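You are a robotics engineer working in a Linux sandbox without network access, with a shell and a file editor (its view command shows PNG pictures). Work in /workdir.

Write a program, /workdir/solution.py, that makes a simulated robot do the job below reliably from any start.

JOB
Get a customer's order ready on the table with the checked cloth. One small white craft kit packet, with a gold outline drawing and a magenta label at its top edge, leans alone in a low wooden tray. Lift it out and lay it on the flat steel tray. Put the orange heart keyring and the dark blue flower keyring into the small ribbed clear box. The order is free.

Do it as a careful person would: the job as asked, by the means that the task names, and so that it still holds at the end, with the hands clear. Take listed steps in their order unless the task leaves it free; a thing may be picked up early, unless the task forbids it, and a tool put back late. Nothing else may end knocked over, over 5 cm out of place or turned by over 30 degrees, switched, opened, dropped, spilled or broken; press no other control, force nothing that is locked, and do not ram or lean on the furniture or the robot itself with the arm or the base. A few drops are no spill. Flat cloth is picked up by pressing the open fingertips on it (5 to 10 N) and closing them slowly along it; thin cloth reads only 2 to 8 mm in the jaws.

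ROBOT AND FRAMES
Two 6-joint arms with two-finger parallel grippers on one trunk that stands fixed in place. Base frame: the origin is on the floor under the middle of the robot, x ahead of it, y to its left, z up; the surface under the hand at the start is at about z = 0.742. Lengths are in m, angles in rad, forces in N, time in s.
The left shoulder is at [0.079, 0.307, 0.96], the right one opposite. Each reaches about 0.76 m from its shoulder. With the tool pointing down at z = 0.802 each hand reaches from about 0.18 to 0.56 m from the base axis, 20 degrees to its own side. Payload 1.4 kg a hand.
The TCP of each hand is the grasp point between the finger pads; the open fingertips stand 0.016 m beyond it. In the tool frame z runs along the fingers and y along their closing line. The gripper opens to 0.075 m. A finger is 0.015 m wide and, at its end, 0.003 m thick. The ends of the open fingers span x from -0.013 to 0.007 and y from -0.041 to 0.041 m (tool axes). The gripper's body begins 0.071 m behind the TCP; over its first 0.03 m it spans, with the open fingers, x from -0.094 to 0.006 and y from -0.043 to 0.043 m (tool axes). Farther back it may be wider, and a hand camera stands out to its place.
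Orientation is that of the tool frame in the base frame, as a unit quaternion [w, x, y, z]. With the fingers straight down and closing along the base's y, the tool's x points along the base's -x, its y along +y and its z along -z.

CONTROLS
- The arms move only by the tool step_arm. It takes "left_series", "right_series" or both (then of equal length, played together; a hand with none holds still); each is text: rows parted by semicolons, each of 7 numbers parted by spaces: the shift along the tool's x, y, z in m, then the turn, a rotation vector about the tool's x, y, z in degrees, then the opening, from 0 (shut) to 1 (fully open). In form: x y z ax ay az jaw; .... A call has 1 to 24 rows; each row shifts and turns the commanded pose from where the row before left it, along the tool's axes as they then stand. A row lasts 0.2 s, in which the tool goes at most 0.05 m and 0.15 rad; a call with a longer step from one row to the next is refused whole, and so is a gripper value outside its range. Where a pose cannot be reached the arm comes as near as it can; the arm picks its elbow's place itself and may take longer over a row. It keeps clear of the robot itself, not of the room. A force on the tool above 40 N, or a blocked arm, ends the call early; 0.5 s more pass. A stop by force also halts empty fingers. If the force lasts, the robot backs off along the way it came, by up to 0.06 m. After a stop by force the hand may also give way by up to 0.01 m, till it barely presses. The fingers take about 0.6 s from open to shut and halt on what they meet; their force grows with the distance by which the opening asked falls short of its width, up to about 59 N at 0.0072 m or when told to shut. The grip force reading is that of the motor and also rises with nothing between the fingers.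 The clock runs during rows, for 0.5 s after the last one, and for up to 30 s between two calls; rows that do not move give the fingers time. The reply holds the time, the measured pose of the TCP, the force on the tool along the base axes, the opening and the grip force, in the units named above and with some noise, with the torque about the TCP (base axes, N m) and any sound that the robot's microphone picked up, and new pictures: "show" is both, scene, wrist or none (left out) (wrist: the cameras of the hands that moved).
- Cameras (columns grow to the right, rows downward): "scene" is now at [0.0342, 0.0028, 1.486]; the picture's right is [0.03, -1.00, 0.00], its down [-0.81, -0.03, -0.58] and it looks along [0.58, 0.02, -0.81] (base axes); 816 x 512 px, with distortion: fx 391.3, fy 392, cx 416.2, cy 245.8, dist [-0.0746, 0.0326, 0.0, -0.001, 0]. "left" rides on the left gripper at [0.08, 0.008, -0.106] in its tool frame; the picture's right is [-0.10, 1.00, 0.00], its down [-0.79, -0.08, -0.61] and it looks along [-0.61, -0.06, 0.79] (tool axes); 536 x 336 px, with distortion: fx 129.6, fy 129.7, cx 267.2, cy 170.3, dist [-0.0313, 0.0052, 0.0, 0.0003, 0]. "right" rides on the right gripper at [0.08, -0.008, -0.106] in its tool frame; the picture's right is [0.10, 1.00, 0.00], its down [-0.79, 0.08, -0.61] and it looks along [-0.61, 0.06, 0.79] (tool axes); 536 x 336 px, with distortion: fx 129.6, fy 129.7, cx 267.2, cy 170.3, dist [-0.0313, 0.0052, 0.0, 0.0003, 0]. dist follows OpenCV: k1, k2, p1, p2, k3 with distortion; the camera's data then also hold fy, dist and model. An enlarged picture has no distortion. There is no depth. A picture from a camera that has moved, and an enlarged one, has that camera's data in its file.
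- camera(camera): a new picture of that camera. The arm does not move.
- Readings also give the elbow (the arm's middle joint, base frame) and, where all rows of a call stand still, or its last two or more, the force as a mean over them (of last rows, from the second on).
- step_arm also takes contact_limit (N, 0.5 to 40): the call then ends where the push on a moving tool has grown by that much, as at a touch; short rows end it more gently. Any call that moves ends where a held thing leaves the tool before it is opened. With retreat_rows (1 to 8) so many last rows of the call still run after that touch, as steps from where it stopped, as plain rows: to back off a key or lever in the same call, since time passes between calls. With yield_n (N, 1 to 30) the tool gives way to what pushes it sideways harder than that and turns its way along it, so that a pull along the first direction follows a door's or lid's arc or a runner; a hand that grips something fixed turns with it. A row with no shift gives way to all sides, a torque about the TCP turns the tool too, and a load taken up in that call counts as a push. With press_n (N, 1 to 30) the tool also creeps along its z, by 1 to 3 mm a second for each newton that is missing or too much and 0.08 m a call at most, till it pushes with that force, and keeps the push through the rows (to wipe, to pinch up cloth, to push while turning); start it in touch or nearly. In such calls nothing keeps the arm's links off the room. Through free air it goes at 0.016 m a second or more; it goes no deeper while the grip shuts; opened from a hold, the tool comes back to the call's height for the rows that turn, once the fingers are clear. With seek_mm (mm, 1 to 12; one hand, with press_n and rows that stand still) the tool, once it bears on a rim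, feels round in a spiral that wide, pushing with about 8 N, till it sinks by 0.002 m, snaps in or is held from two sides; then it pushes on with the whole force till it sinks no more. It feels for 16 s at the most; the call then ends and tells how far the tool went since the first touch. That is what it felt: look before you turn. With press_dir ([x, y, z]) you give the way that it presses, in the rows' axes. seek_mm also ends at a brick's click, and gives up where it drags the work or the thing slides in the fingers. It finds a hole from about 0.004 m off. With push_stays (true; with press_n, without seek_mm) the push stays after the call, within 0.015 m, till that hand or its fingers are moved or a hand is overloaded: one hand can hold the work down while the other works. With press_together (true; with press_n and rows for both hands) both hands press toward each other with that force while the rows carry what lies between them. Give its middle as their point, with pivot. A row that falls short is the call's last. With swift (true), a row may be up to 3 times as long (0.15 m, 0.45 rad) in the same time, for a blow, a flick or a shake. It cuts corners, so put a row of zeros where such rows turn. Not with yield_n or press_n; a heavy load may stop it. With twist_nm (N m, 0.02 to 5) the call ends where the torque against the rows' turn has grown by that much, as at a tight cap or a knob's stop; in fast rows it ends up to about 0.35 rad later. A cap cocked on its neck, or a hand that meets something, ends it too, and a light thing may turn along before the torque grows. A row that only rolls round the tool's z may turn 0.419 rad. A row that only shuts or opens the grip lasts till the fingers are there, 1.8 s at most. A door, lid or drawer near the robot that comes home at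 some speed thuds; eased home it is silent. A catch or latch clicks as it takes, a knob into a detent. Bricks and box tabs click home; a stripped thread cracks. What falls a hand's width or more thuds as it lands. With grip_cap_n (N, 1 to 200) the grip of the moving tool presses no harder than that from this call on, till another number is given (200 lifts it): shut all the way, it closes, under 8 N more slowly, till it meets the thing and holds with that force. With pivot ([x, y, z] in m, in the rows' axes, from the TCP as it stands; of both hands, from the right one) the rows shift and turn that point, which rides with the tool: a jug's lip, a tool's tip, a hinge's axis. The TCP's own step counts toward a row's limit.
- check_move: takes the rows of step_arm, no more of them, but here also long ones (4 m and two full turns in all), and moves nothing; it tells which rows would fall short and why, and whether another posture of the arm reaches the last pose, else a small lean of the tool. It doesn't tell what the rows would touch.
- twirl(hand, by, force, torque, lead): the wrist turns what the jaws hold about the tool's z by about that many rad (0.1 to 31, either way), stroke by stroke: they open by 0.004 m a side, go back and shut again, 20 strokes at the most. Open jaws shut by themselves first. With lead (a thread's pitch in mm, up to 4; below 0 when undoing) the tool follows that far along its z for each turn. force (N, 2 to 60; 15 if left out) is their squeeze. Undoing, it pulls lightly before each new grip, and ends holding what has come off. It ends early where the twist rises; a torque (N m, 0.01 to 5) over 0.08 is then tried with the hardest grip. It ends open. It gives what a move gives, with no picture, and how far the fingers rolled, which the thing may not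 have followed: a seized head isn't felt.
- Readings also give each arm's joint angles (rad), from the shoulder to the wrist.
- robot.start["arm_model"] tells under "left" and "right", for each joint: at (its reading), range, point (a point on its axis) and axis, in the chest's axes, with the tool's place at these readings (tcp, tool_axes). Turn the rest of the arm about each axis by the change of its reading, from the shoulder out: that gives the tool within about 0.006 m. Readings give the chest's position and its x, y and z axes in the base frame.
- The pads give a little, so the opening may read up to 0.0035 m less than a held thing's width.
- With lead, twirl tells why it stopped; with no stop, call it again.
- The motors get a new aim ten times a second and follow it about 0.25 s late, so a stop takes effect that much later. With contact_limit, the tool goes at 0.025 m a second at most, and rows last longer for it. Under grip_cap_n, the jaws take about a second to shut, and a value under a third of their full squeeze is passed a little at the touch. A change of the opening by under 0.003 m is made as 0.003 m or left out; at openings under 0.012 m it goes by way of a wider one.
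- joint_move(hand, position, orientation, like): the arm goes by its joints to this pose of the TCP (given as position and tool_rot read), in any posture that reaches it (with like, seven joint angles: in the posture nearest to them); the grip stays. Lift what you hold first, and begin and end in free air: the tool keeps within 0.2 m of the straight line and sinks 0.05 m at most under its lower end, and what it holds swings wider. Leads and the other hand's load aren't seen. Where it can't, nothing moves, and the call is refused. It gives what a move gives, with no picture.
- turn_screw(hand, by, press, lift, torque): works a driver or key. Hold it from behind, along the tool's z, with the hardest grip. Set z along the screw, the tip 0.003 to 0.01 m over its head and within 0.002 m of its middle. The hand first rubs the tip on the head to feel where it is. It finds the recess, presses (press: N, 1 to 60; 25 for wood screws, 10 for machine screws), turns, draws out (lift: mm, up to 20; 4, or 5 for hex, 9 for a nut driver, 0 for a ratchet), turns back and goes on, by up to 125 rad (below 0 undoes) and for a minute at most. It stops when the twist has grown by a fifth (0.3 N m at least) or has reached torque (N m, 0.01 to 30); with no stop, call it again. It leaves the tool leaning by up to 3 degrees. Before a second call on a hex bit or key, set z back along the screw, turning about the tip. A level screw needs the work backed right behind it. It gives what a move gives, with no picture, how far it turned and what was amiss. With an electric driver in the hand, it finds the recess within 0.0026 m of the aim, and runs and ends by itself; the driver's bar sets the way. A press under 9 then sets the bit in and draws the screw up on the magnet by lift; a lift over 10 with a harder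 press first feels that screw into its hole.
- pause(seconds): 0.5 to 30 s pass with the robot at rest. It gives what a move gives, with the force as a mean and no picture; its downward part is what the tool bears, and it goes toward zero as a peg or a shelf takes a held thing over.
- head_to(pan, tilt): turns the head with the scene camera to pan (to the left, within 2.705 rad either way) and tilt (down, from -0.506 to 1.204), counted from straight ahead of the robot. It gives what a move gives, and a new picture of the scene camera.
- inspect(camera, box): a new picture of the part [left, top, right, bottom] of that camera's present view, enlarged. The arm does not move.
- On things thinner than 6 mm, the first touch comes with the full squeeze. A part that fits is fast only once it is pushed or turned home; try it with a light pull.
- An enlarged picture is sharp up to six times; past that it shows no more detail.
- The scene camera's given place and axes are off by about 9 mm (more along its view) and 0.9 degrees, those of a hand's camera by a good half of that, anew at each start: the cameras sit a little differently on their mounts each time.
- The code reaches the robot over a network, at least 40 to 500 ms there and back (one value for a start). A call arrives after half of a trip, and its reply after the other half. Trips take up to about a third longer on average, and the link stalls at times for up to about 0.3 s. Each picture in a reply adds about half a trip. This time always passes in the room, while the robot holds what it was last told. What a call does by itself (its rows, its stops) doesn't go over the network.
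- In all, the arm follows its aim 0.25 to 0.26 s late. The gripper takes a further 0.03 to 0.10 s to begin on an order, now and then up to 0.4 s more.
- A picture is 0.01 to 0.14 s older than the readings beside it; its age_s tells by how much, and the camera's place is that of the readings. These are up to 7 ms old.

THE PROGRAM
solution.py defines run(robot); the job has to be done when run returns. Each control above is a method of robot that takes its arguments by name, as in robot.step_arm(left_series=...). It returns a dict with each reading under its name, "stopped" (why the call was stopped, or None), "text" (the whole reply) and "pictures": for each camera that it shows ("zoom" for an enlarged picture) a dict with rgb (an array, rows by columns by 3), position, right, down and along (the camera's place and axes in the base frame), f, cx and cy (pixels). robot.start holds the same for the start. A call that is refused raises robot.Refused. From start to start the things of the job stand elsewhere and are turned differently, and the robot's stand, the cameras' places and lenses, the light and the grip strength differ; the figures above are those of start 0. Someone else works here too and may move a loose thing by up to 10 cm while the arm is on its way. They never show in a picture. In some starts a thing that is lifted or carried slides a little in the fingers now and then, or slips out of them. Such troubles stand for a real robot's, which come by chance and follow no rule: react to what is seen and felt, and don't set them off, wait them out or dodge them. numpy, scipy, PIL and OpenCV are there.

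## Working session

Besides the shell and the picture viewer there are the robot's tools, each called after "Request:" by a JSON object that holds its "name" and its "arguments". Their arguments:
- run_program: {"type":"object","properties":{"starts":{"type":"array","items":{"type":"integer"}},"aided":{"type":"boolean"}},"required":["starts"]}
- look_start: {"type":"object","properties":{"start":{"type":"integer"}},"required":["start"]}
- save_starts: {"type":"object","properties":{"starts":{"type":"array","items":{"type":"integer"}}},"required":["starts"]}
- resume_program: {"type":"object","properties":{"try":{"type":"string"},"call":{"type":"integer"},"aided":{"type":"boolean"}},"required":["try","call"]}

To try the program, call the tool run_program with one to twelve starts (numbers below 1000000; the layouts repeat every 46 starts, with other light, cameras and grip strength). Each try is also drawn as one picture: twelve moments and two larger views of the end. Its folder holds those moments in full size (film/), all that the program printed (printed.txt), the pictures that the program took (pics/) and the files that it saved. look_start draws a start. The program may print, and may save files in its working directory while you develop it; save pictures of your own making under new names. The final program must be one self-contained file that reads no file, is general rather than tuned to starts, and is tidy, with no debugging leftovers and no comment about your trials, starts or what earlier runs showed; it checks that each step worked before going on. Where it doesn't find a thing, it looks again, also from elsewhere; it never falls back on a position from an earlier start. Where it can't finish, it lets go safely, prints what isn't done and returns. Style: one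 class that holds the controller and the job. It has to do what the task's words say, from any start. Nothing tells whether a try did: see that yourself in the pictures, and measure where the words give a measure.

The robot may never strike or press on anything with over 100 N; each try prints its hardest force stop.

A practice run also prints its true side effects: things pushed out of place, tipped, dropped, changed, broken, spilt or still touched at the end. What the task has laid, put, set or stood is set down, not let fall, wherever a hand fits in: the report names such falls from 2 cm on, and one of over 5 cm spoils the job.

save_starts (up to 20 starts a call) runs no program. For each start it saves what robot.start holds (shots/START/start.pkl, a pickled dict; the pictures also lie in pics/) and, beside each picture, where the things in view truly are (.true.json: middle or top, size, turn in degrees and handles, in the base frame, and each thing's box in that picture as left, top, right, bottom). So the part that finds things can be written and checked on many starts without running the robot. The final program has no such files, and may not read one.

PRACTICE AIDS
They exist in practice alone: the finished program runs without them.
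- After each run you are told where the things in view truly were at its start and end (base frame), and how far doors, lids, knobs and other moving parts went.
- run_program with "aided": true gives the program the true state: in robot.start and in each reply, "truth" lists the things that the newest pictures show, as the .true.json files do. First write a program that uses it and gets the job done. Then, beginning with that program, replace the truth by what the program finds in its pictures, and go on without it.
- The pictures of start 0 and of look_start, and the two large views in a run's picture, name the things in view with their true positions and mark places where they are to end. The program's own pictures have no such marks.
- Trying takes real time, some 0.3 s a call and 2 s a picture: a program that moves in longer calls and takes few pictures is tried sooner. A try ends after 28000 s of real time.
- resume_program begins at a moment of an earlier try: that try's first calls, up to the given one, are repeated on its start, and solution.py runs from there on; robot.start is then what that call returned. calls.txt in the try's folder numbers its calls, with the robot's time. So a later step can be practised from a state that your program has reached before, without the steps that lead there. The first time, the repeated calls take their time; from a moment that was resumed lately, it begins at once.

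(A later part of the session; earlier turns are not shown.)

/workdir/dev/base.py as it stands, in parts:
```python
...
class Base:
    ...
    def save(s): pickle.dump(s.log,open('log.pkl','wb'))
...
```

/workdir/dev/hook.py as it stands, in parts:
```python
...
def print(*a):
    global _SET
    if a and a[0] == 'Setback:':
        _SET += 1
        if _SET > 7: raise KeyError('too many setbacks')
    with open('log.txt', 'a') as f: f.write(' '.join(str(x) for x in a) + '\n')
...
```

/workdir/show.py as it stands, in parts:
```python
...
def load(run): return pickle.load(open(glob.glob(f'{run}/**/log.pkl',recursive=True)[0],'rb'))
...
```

View /tmp/end.png

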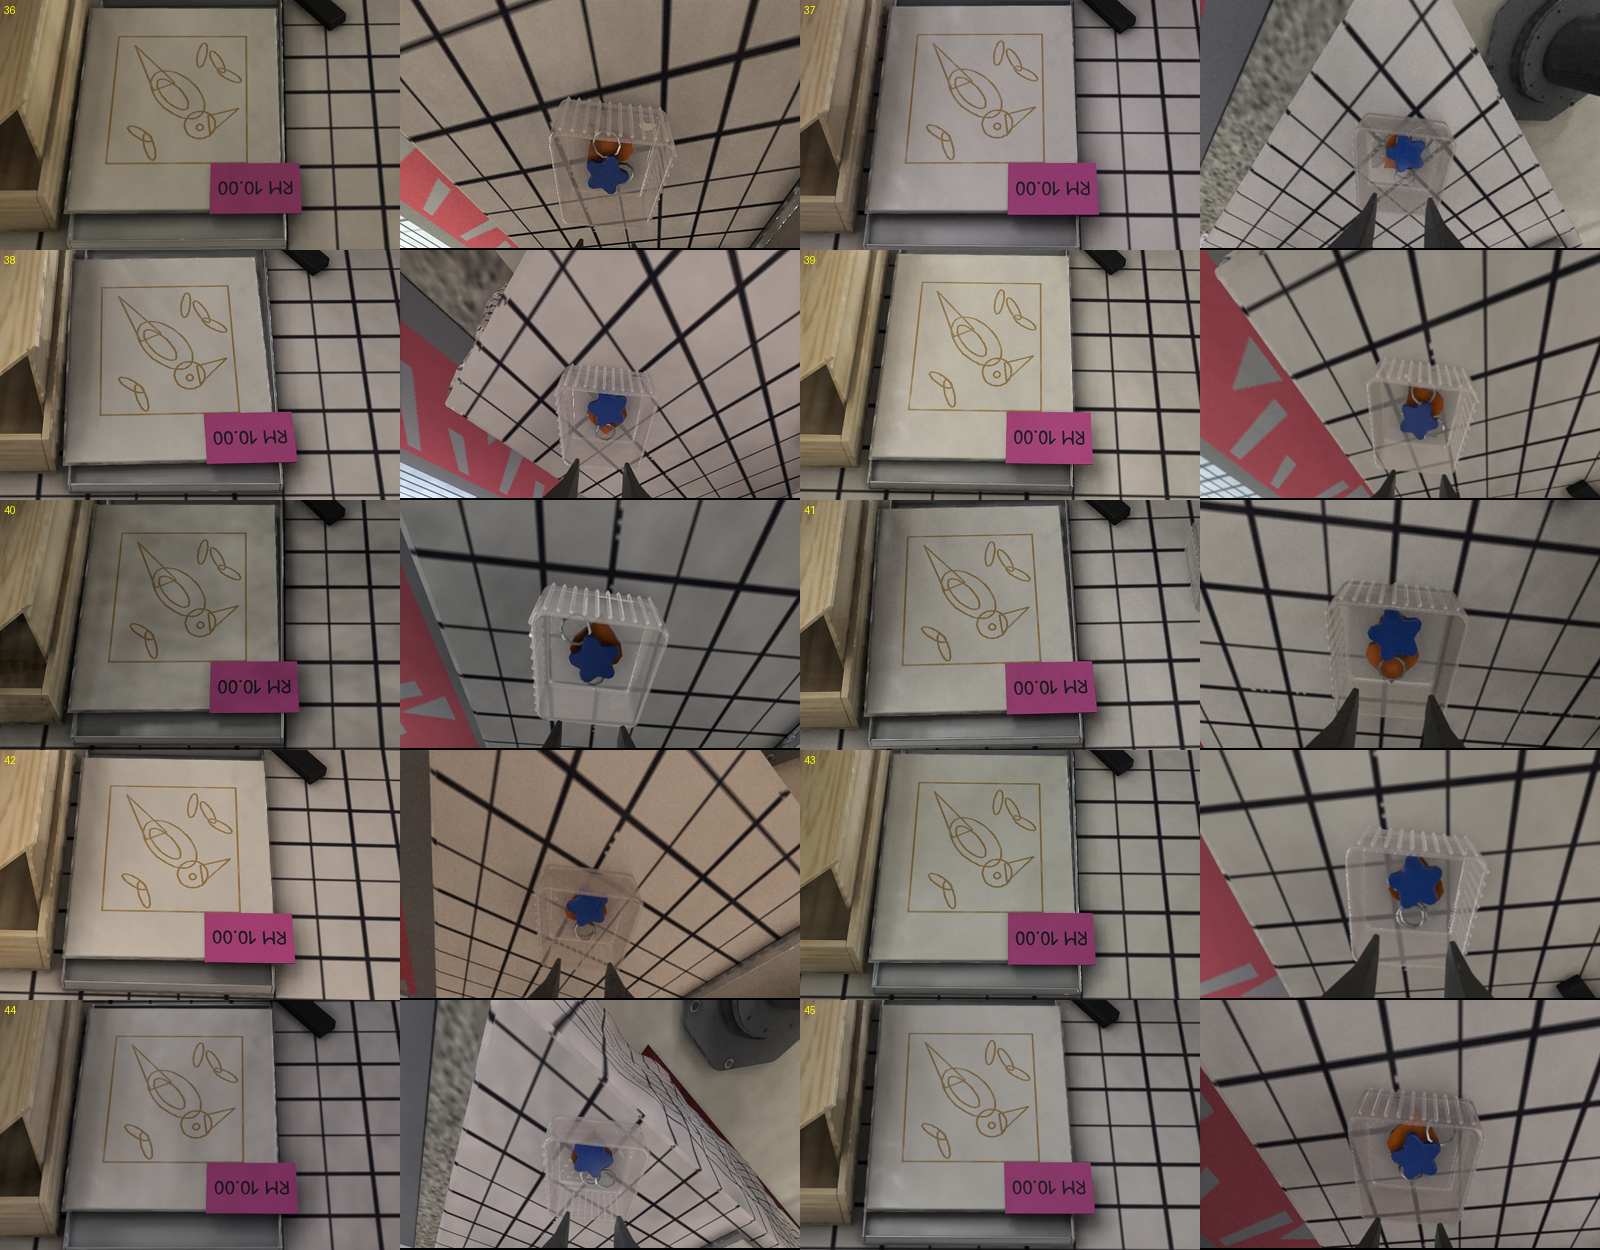

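Request:
{"name": "run_program", "arguments": {"starts": [82,83,84,85,86,87,88,89,90,91,202,203]}}

```text
start 82: the program ran to its end; ended at 190 s after 121 calls; force stops 0; side effects: none; picture: runs/032_start82/film.png
truly, at the start (base frame, m): bird small batik kit middle [0.58, 0.317, 0.827], turned 180.0 degrees; bun tray middle [0.55, 0.1, 0.751], turned 180.0 degrees; heart keyring middle [0.411, -0.052, 0.745], turned -15.0 degrees; ribbed clear box middle [0.491, -0.188, 0.767], turned -107.0 degrees; flower keyring middle [0.531, -0.076, 0.745], turned 150.0 degrees; wooden small kit tray middle [0.56, 0.32, 0.82], turned 180.0 degrees; heart keyring middle [0.738, -0.036, 0.949], turned -141.0 degrees
truly, at the end (base frame, m): bird small batik kit middle [0.563, 0.096, 0.761], turned 90.0 degrees; bun tray middle [0.549, 0.1, 0.751], turned -180.0 degrees; heart keyring middle [0.472, -0.251, 0.749], turned -62.0 degrees; ribbed clear box middle [0.471, -0.253, 0.767], turned -105.0 degrees; flower keyring middle [0.467, -0.253, 0.756], turned 75.0 degrees; wooden small kit tray middle [0.56, 0.319, 0.82], turned 180.0 degrees

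start 83: the program ran to its end; ended at 221 s after 134 calls; force stops 0; side effects: none; picture: runs/032_start83/film.png
truly, at the start (base frame, m): bird small batik kit middle [0.53, 0.267, 0.827], turned 180.0 degrees; bun tray middle [0.5, 0.05, 0.751], turned 180.0 degrees; heart keyring middle [0.436, -0.191, 0.745], turned 93.0 degrees; ribbed clear box middle [0.434, -0.303, 0.767], turned 131.0 degrees; flower keyring middle [0.465, -0.108, 0.745], turned 13.0 degrees; wooden small kit tray middle [0.51, 0.27, 0.82], turned 180.0 degrees; heart keyring middle [0.688, -0.086, 0.949], turned -141.0 degrees; star keyring middle [0.735, -0.144, 0.949], turned -141.0 degrees; star keyring middle [0.689, -0.088, 1.169], turned -141.0 degrees; wooden big kit tray middle [0.685, 0.565, 1.03], turned 180.0 degrees; pegboard stand middle [0.756, -0.155, 1.06], turned 129.0 degrees; flower large batik kit middle [0.685, 0.519, 1.111], turned 180.0 degrees; fish large batik kit middle [0.685, 0.527, 1.106], turned 180.0 degrees; flower keyring middle [0.778, -0.2, 0.949], turned -141.0 degrees; butterfly large batik kit middle [0.685, 0.536, 1.104], turned 180.0 degrees; turtle large batik kit middle [0.685, 0.51, 1.119], turned 180.0 degrees
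truly, at the end (base frame, m): bird small batik kit middle [0.509, 0.042, 0.764], turned 90.0 degrees; bun tray middle [0.499, 0.05, 0.751], turned -180.0 degrees; heart keyring middle [0.427, -0.304, 0.749], turned 83.0 degrees; ribbed clear box middle [0.434, -0.303, 0.767], turned 131.0 degrees; flower keyring middle [0.432, -0.302, 0.756], turned -46.0 degrees; wooden small kit tray middle [0.51, 0.27, 0.82], turned 180.0 degrees; wooden big kit tray middle [0.685, 0.565, 1.03], turned 180.0 degrees; butterfly large batik kit middle [0.685, 0.536, 1.104], turned 180.0 degrees; fish large batik kit middle [0.685, 0.527, 1.106], turned 180.0 degrees; flower large batik kit middle [0.685, 0.519, 1.111], turned 180.0 degrees; turtle large batik kit middle [0.685, 0.51, 1.119], turned 180.0 degrees
Setback: the fingers missed the dark blue flower keyring

start 84: the program ran to its end; ended at 208 s after 125 calls; force stops 0; side effects: none; picture: runs/032_start84/film.png
truly, at the start (base frame, m): bird small batik kit middle [0.579, 0.217, 0.827], turned 180.0 degrees; bun tray middle [0.55, 0.0, 0.751], turned 180.0 degrees; heart keyring middle [0.496, -0.155, 0.745], turned 80.0 degrees; ribbed clear box middle [0.497, -0.333, 0.767], turned -46.0 degrees; flower keyring middle [0.593, -0.158, 0.745], turned -59.0 degrees; wooden small kit tray middle [0.56, 0.22, 0.82], turned 180.0 degrees; heart keyring middle [0.738, -0.136, 0.949], turned -141.0 degrees
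truly, at the end (base frame, m): bird small batik kit middle [0.556, -0.003, 0.761], turned 91.0 degrees; bun tray middle [0.55, 0.0, 0.751], turned 180.0 degrees; heart keyring middle [0.563, -0.353, 0.749], turned 137.0 degrees; ribbed clear box middle [0.571, -0.355, 0.767], turned -48.0 degrees; flower keyring middle [0.573, -0.358, 0.756], turned -138.0 degrees; wooden small kit tray middle [0.56, 0.219, 0.82], turned 180.0 degrees

start 85: the program ran to its end; ended at 201 s after 126 calls; force stops 0; side effects: none; picture: runs/032_start85/film.png
truly, at the start (base frame, m): bird small batik kit middle [0.48, 0.267, 0.827], turned 180.0 degrees; bun tray middle [0.45, 0.05, 0.751], turned 180.0 degrees; heart keyring middle [0.358, -0.199, 0.745], turned -80.0 degrees; ribbed clear box middle [0.405, -0.304, 0.767], turned -112.0 degrees; flower keyring middle [0.498, -0.116, 0.745], turned 34.0 degrees; wooden small kit tray middle [0.46, 0.27, 0.82], turned 180.0 degrees; wooden big kit tray middle [0.635, 0.565, 1.03], turned 180.0 degrees; heart keyring middle [0.638, -0.086, 0.949], turned -141.0 degrees; flower large batik kit middle [0.635, 0.519, 1.111], turned 180.0 degrees; fish large batik kit middle [0.635, 0.527, 1.106], turned 180.0 degrees; turtle large batik kit middle [0.635, 0.51, 1.119], turned 180.0 degrees; butterfly large batik kit middle [0.635, 0.536, 1.104], turned 180.0 degrees; star keyring middle [0.639, -0.088, 1.169], turned -141.0 degrees; star keyring middle [0.685, -0.144, 0.949], turned -141.0 degrees; pegboard stand middle [0.706, -0.155, 1.06], turned 129.0 degrees; framed drawing middle [0.7, 0.325, 0.93], turned 118.0 degrees
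truly, at the end (base frame, m): bird small batik kit middle [0.453, 0.047, 0.761], turned 91.0 degrees; bun tray middle [0.448, 0.05, 0.751], turned 180.0 degrees; heart keyring middle [0.337, -0.306, 0.749], turned -71.0 degrees; ribbed clear box middle [0.337, -0.309, 0.767], turned -112.0 degrees; flower keyring middle [0.333, -0.306, 0.756], turned 64.0 degrees; wooden small kit tray middle [0.46, 0.27, 0.82], turned 180.0 degrees; wooden big kit tray middle [0.635, 0.565, 1.03], turned 180.0 degrees; fish large batik kit middle [0.635, 0.527, 1.106], turned 180.0 degrees; butterfly large batik kit middle [0.635, 0.536, 1.104], turned 180.0 degrees; flower large batik kit middle [0.635, 0.519, 1.111], turned 180.0 degrees; turtle large batik kit middle [0.635, 0.51, 1.119], turned 180.0 degrees

start 86: the program ran to its end; ended at 192 s after 127 calls; force stops 0; side effects: none; picture: runs/032_start86/film.png
truly, at the start (base frame, m): bird small batik kit middle [0.53, 0.317, 0.827], turned 180.0 degrees; bun tray middle [0.5, 0.1, 0.751], turned 180.0 degrees; heart keyring middle [0.454, -0.09, 0.745], turned 10.0 degrees; ribbed clear box middle [0.492, -0.238, 0.767], turned -2.0 degrees; flower keyring middle [0.524, -0.144, 0.745], turned -164.0 degrees; wooden small kit tray middle [0.51, 0.32, 0.82], turned 180.0 degrees; heart keyring middle [0.688, -0.036, 0.949], turned -141.0 degrees; wooden big kit tray middle [0.685, 0.615, 1.03], turned 180.0 degrees; star keyring middle [0.735, -0.094, 0.949], turned -141.0 degrees
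truly, at the end (base frame, m): bird small batik kit middle [0.503, 0.09, 0.764], turned 91.0 degrees; bun tray middle [0.5, 0.1, 0.751], turned 180.0 degrees; heart keyring middle [0.492, -0.239, 0.749], turned -92.0 degrees; ribbed clear box middle [0.491, -0.24, 0.767], turned -2.0 degrees; flower keyring middle [0.484, -0.246, 0.756], turned 130.0 degrees; wooden small kit tray middle [0.51, 0.318, 0.82], turned 180.0 degrees; wooden big kit tray middle [0.685, 0.615, 1.03], turned 180.0 degrees

start 87: the program ran to its end; ended at 218 s after 126 calls; force stops 0; side effects: none; picture: runs/032_start87/film.png
truly, at the start (base frame, m): bird small batik kit middle [0.53, 0.267, 0.827], turned 180.0 degrees; bun tray middle [0.5, 0.05, 0.751], turned 180.0 degrees; heart keyring middle [0.364, -0.146, 0.745], turned -115.0 degrees; ribbed clear box middle [0.536, -0.218, 0.767], turned -90.0 degrees; flower keyring middle [0.518, -0.119, 0.745], turned -17.0 degrees; wooden small kit tray middle [0.51, 0.27, 0.82], turned 180.0 degrees; heart keyring middle [0.688, -0.086, 0.949], turned -141.0 degrees; wooden big kit tray middle [0.685, 0.565, 1.03], turned 180.0 degrees; flower large batik kit middle [0.685, 0.519, 1.111], turned 180.0 degrees; fish large batik kit middle [0.685, 0.527, 1.106], turned 180.0 degrees; butterfly large batik kit middle [0.685, 0.536, 1.104], turned 180.0 degrees; turtle large batik kit middle [0.685, 0.51, 1.119], turned 180.0 degrees; star keyring middle [0.735, -0.144, 0.949], turned -141.0 degrees; star keyring middle [0.689, -0.088, 1.169], turned -141.0 degrees
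truly, at the end (base frame, m): bird small batik kit middle [0.5, 0.045, 0.761], turned 91.0 degrees; bun tray middle [0.5, 0.05, 0.751], turned 180.0 degrees; heart keyring middle [0.532, -0.22, 0.749], turned -1.0 degrees; ribbed clear box middle [0.535, -0.218, 0.767], turned -90.0 degrees; flower keyring middle [0.524, -0.196, 0.776], turned 12.0 degrees; wooden small kit tray middle [0.51, 0.27, 0.82], turned 180.0 degrees; wooden big kit tray middle [0.685, 0.565, 1.03], turned 180.0 degrees; fish large batik kit middle [0.685, 0.527, 1.106], turned 180.0 degrees; flower large batik kit middle [0.685, 0.519, 1.111], turned 180.0 degrees; butterfly large batik kit middle [0.685, 0.536, 1.104], turned 180.0 degrees; turtle large batik kit middle [0.685, 0.51, 1.119], turned 180.0 degrees
Setback: the right hand was stopped: stopped in row 5 (right hand): the held thing left the tool; the commanded pose is now the measured one

start 88: the program ran to its end; ended at 218 s after 131 calls; force stops 0; side effects: none; picture: runs/032_start88/film.png
truly, at the start (base frame, m): bird small batik kit middle [0.579, 0.217, 0.827], turned 180.0 degrees; bun tray middle [0.55, 0.0, 0.751], turned 180.0 degrees; heart keyring middle [0.437, -0.169, 0.745], turned -54.0 degrees; ribbed clear box middle [0.525, -0.319, 0.767], turned 113.0 degrees; flower keyring middle [0.525, -0.201, 0.745], turned -76.0 degrees; wooden small kit tray middle [0.56, 0.22, 0.82], turned 180.0 degrees; heart keyring middle [0.738, -0.136, 0.949], turned -141.0 degrees
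truly, at the end (base frame, m): bird small batik kit middle [0.541, -0.012, 0.764], turned 91.0 degrees; bun tray middle [0.549, 0.0, 0.751], turned 180.0 degrees; heart keyring middle [0.524, -0.318, 0.749], turned -66.0 degrees; ribbed clear box middle [0.524, -0.319, 0.767], turned 113.0 degrees; flower keyring middle [0.528, -0.318, 0.755], turned -65.0 degrees; wooden small kit tray middle [0.56, 0.22, 0.82], turned 180.0 degrees
Setback: the fingers missed the orange heart keyring

start 89: the program ran to its end; ended at 201 s after 120 calls; force stops 0; side effects: none; picture: runs/032_start89/film.png
truly, at the start (base frame, m): bird small batik kit middle [0.48, 0.267, 0.827], turned 180.0 degrees; bun tray middle [0.45, 0.05, 0.751], turned 180.0 degrees; heart keyring middle [0.32, -0.212, 0.745], turned 177.0 degrees; ribbed clear box middle [0.457, -0.265, 0.767], turned -100.0 degrees; flower keyring middle [0.391, -0.103, 0.745], turned -163.0 degrees; wooden small kit tray middle [0.46, 0.27, 0.82], turned 180.0 degrees; heart keyring middle [0.638, -0.086, 0.949], turned -141.0 degrees; star keyring middle [0.685, -0.144, 0.949], turned -141.0 degrees; wooden big kit tray middle [0.635, 0.565, 1.03], turned 180.0 degrees; star keyring middle [0.639, -0.088, 1.169], turned -141.0 degrees; flower large batik kit middle [0.635, 0.519, 1.111], turned 180.0 degrees; fish large batik kit middle [0.635, 0.527, 1.106], turned 180.0 degrees; turtle large batik kit middle [0.635, 0.51, 1.119], turned 180.0 degrees; butterfly large batik kit middle [0.635, 0.536, 1.104], turned 180.0 degrees; pegboard stand middle [0.706, -0.155, 1.06], turned 129.0 degrees; flower keyring middle [0.728, -0.2, 0.949], turned -141.0 degrees
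truly, at the end (base frame, m): bird small batik kit middle [0.457, 0.046, 0.761], turned 91.0 degrees; bun tray middle [0.448, 0.05, 0.751], turned -180.0 degrees; heart keyring middle [0.452, -0.265, 0.749], turned 80.0 degrees; ribbed clear box middle [0.457, -0.265, 0.767], turned -100.0 degrees; flower keyring middle [0.455, -0.265, 0.756], turned -103.0 degrees; wooden small kit tray middle [0.46, 0.269, 0.82], turned 180.0 degrees; wooden big kit tray middle [0.635, 0.565, 1.03], turned 180.0 degrees; fish large batik kit middle [0.635, 0.527, 1.106], turned 180.0 degrees; flower large batik kit middle [0.635, 0.519, 1.111], turned 180.0 degrees; butterfly large batik kit middle [0.635, 0.536, 1.104], turned 180.0 degrees; turtle large batik kit middle [0.635, 0.51, 1.119], turned 180.0 degrees

start 90: the program ran to its end; ended at 207 s after 121 calls; force stops 0; side effects: none; picture: runs/032_start90/film.png
truly, at the start (base frame, m): bird small batik kit middle [0.58, 0.267, 0.827], turned 180.0 degrees; bun tray middle [0.55, 0.05, 0.751], turned 180.0 degrees; heart keyring middle [0.476, -0.134, 0.745], turned -59.0 degrees; ribbed clear box middle [0.439, -0.293, 0.767], turned 120.0 degrees; flower keyring middle [0.565, -0.159, 0.745], turned -2.0 degrees; wooden small kit tray middle [0.56, 0.27, 0.82], turned 180.0 degrees; heart keyring middle [0.738, -0.086, 0.949], turned -141.0 degrees
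truly, at the end (base frame, m): bird small batik kit middle [0.55, 0.04, 0.764], turned 90.0 degrees; bun tray middle [0.55, 0.05, 0.751], turned 180.0 degrees; heart keyring middle [0.432, -0.295, 0.749], turned -58.0 degrees; ribbed clear box middle [0.439, -0.293, 0.767], turned 120.0 degrees; flower keyring middle [0.438, -0.289, 0.755], turned -13.0 degrees; wooden small kit tray middle [0.56, 0.269, 0.82], turned 180.0 degrees

start 91: the program ran to its end; ended at 186 s after 118 calls; force stops 0; side effects: none; picture: runs/032_start91/film.png
truly, at the start (base frame, m): bird small batik kit middle [0.529, 0.217, 0.827], turned 180.0 degrees; bun tray middle [0.5, 0.0, 0.751], turned 180.0 degrees; heart keyring middle [0.355, -0.214, 0.745], turned -98.0 degrees; ribbed clear box middle [0.457, -0.324, 0.767], turned -102.0 degrees; flower keyring middle [0.527, -0.153, 0.745], turned 17.0 degrees; wooden small kit tray middle [0.51, 0.22, 0.82], turned 180.0 degrees; heart keyring middle [0.688, -0.136, 0.949], turned -141.0 degrees; wooden big kit tray middle [0.685, 0.515, 1.03], turned 180.0 degrees; star keyring middle [0.689, -0.138, 1.169], turned -141.0 degrees; star keyring middle [0.735, -0.194, 0.949], turned -141.0 degrees; fish large batik kit middle [0.685, 0.477, 1.106], turned 180.0 degrees; butterfly large batik kit middle [0.685, 0.486, 1.104], turned 180.0 degrees; flower large batik kit middle [0.685, 0.469, 1.111], turned 180.0 degrees; turtle large batik kit middle [0.685, 0.46, 1.119], turned 180.0 degrees; pegboard stand middle [0.756, -0.205, 1.06], turned 129.0 degrees
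truly, at the end (base frame, m): bird small batik kit middle [0.507, -0.009, 0.764], turned 90.0 degrees; bun tray middle [0.5, 0.0, 0.751], turned 180.0 degrees; heart keyring middle [0.455, -0.324, 0.749], turned -105.0 degrees; ribbed clear box middle [0.457, -0.324, 0.767], turned -102.0 degrees; flower keyring middle [0.449, -0.313, 0.756], turned 39.0 degrees; wooden small kit tray middle [0.51, 0.22, 0.82], turned 180.0 degrees; wooden big kit tray middle [0.685, 0.515, 1.03], turned 180.0 degrees; butterfly large batik kit middle [0.685, 0.486, 1.104], turned 180.0 degrees; fish large batik kit middle [0.685, 0.477, 1.106], turned 180.0 degrees; flower large batik kit middle [0.685, 0.469, 1.111], turned 180.0 degrees; turtle large batik kit middle [0.685, 0.46, 1.119], turned 180.0 degrees

start 202: the program ran to its end; ended at 222 s after 125 calls; force stops 0; side effects: none; picture: runs/032_start202/film.png
truly, at the start (base frame, m): bird small batik kit middle [0.53, 0.267, 0.827], turned 180.0 degrees; bun tray middle [0.5, 0.05, 0.751], turned 180.0 degrees; heart keyring middle [0.368, -0.133, 0.745], turned 98.0 degrees; ribbed clear box middle [0.515, -0.278, 0.767], turned -17.0 degrees; flower keyring middle [0.454, -0.107, 0.745], turned -126.0 degrees; wooden small kit tray middle [0.51, 0.27, 0.82], turned 180.0 degrees; heart keyring middle [0.688, -0.086, 0.949], turned -141.0 degrees; wooden big kit tray middle [0.685, 0.565, 1.03], turned 180.0 degrees; flower large batik kit middle [0.685, 0.519, 1.111], turned 180.0 degrees; turtle large batik kit middle [0.685, 0.51, 1.119], turned 180.0 degrees; fish large batik kit middle [0.685, 0.527, 1.106], turned 180.0 degrees; butterfly large batik kit middle [0.685, 0.536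, 1.104], turned 180.0 degrees; star keyring middle [0.689, -0.088, 1.169], turned -141.0 degrees; star keyring middle [0.735, -0.144, 0.949], turned -141.0 degrees
truly, at the end (base frame, m): bird small batik kit middle [0.506, 0.046, 0.761], turned 91.0 degrees; bun tray middle [0.5, 0.05, 0.751], turned 180.0 degrees; heart keyring middle [0.514, -0.283, 0.749], turned 163.0 degrees; ribbed clear box middle [0.515, -0.278, 0.767], turned -17.0 degrees; flower keyring middle [0.516, -0.278, 0.756], turned -18.0 degrees; wooden small kit tray middle [0.51, 0.266, 0.82], turned -180.0 degrees; wooden big kit tray middle [0.685, 0.565, 1.03], turned 180.0 degrees; flower large batik kit middle [0.685, 0.519, 1.111], turned 180.0 degrees; fish large batik kit middle [0.685, 0.527, 1.106], turned 180.0 degrees; butterfly large batik kit middle [0.685, 0.536, 1.104], turned 180.0 degrees; turtle large batik kit middle [0.685, 0.51, 1.119], turned 180.0 degrees

start 203: the program ran to its end; ended at 188 s after 119 calls; force stops 0; side effects: none; picture: runs/032_start203/film.png
truly, at the start (base frame, m): bird small batik kit middle [0.53, 0.267, 0.827], turned 180.0 degrees; bun tray middle [0.5, 0.05, 0.751], turned 180.0 degrees; heart keyring middle [0.379, -0.091, 0.745], turned 100.0 degrees; ribbed clear box middle [0.382, -0.228, 0.767], turned -176.0 degrees; flower keyring middle [0.545, -0.278, 0.745], turned -33.0 degrees; wooden small kit tray middle [0.51, 0.27, 0.82], turned 180.0 degrees; heart keyring middle [0.688, -0.086, 0.949], turned -141.0 degrees; wooden big kit tray middle [0.685, 0.565, 1.03], turned 180.0 degrees; star keyring middle [0.689, -0.088, 1.169], turned -141.0 degrees; star keyring middle [0.735, -0.144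, 0.949], turned -141.0 degrees; flower large batik kit middle [0.685, 0.519, 1.111], turned 180.0 degrees; fish large batik kit middle [0.685, 0.527, 1.106], turned 180.0 degrees; turtle large batik kit middle [0.685, 0.51, 1.119], turned 180.0 degrees; butterfly large batik kit middle [0.685, 0.536, 1.104], turned 180.0 degrees
truly, at the end (base frame, m): bird small batik kit middle [0.507, 0.046, 0.761], turned 91.0 degrees; bun tray middle [0.499, 0.05, 0.751], turned 180.0 degrees; heart keyring middle [0.38, -0.226, 0.749], turned 49.0 degrees; ribbed clear box middle [0.382, -0.228, 0.767], turned -176.0 degrees; flower keyring middle [0.379, -0.229, 0.756], turned -92.0 degrees; wooden small kit tray middle [0.51, 0.265, 0.82], turned -180.0 degrees; wooden big kit tray middle [0.685, 0.565, 1.03], turned 180.0 degrees; fish large batik kit middle [0.685, 0.527, 1.106], turned 180.0 degrees; butterfly large batik kit middle [0.685, 0.536, 1.104], turned 180.0 degrees; flower large batik kit middle [0.685, 0.519, 1.111], turned 180.0 degrees
```

```bash
cd /workdir && sed -n 55,100p runs/032_start87/calls.txt | cut -c1-150; python3 - <<'E'
import glob,json
from PIL import Image,ImageDraw
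r='/workdir/runs/032_start87'
Z=sorted(glob.glob(r+'/pics/*_zoom.png'))
hand=[f for f in Z if json.load(open(f[:-4]+'.json'))['position'][2]<1.2]
print([h[-12:] for h in hand],[z[-12:] for z in Z[-14:]])
S=hand[-3:]+[Z[-3]]
M=Image.new('RGB',(1400,1000))
for i,f in enumerate(S):
    im=Image.open(f).convert('RGB'); im.thumbnail((700,500)); M.paste(im,(i%2*700,i//2*500)); ImageDraw.Draw(M).text((i%2*700+4,i//2*500+4),f[-12:],fill=(255,255,0))
M.save('/tmp/m.png')
E
```

```text
55 99.0 s step_arm
56 99.9 s step_arm
57 100.8 s step_arm
58 101.7 s step_arm
59 103.0 s step_arm
60 105.5 s step_arm
61 106.8 s step_arm
62 109.6 s step_arm
63 110.5 s joint_move
64 111.3 s joint_move
65 112.2 s step_arm
66 113.2 s step_arm
67 114.1 s step_arm
68 119.6 s step_arm
69 120.7 s step_arm
70 120.9 s inspect
71 126.9 s step_arm
72 127.1 s camera
73 127.7 s inspect
74 128.2 s camera
75 128.7 s inspect
76 133.2 s step_arm
77 133.4 s inspect
78 134.8 s inspect
79 135.4 s inspect
80 138.7 s step_arm
81 140.0 s step_arm
82 141.5 s step_arm
83 143.2 s step_arm
84 143.4 s inspect
85 146.3 s step_arm
86 146.5 s inspect
87 152.9 s step_arm
88 158.0 s step_arm
89 160.1 s step_arm
90 161.0 s step_arm
91 161.9 s step_arm
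92 163.2 s step_arm
93 164.1 s step_arm
94 167.4 s step_arm
95 168.3 s step_arm
96 169.2 s step_arm
97 171.8 s step_arm
98 174.8 s step_arm
99 175.7 s step_arm
100 175.9 s inspect
['033_zoom.png', '045_zoom.png', '056_zoom.png', '066_zoom.png', '090_zoom.png', '092_zoom.png'] ['097_zoom.png', '103_zoom.png', '105_zoom.png', '122_zoom.png', '128_zoom.png', '132_zoom.png', '144_zoom.png', '145_zoom.png', '146_zoom.png', '147_zoom.png', '148_zoom.png', '150_zoom.png', '151_zoom.png', '152_zoom.png']
```

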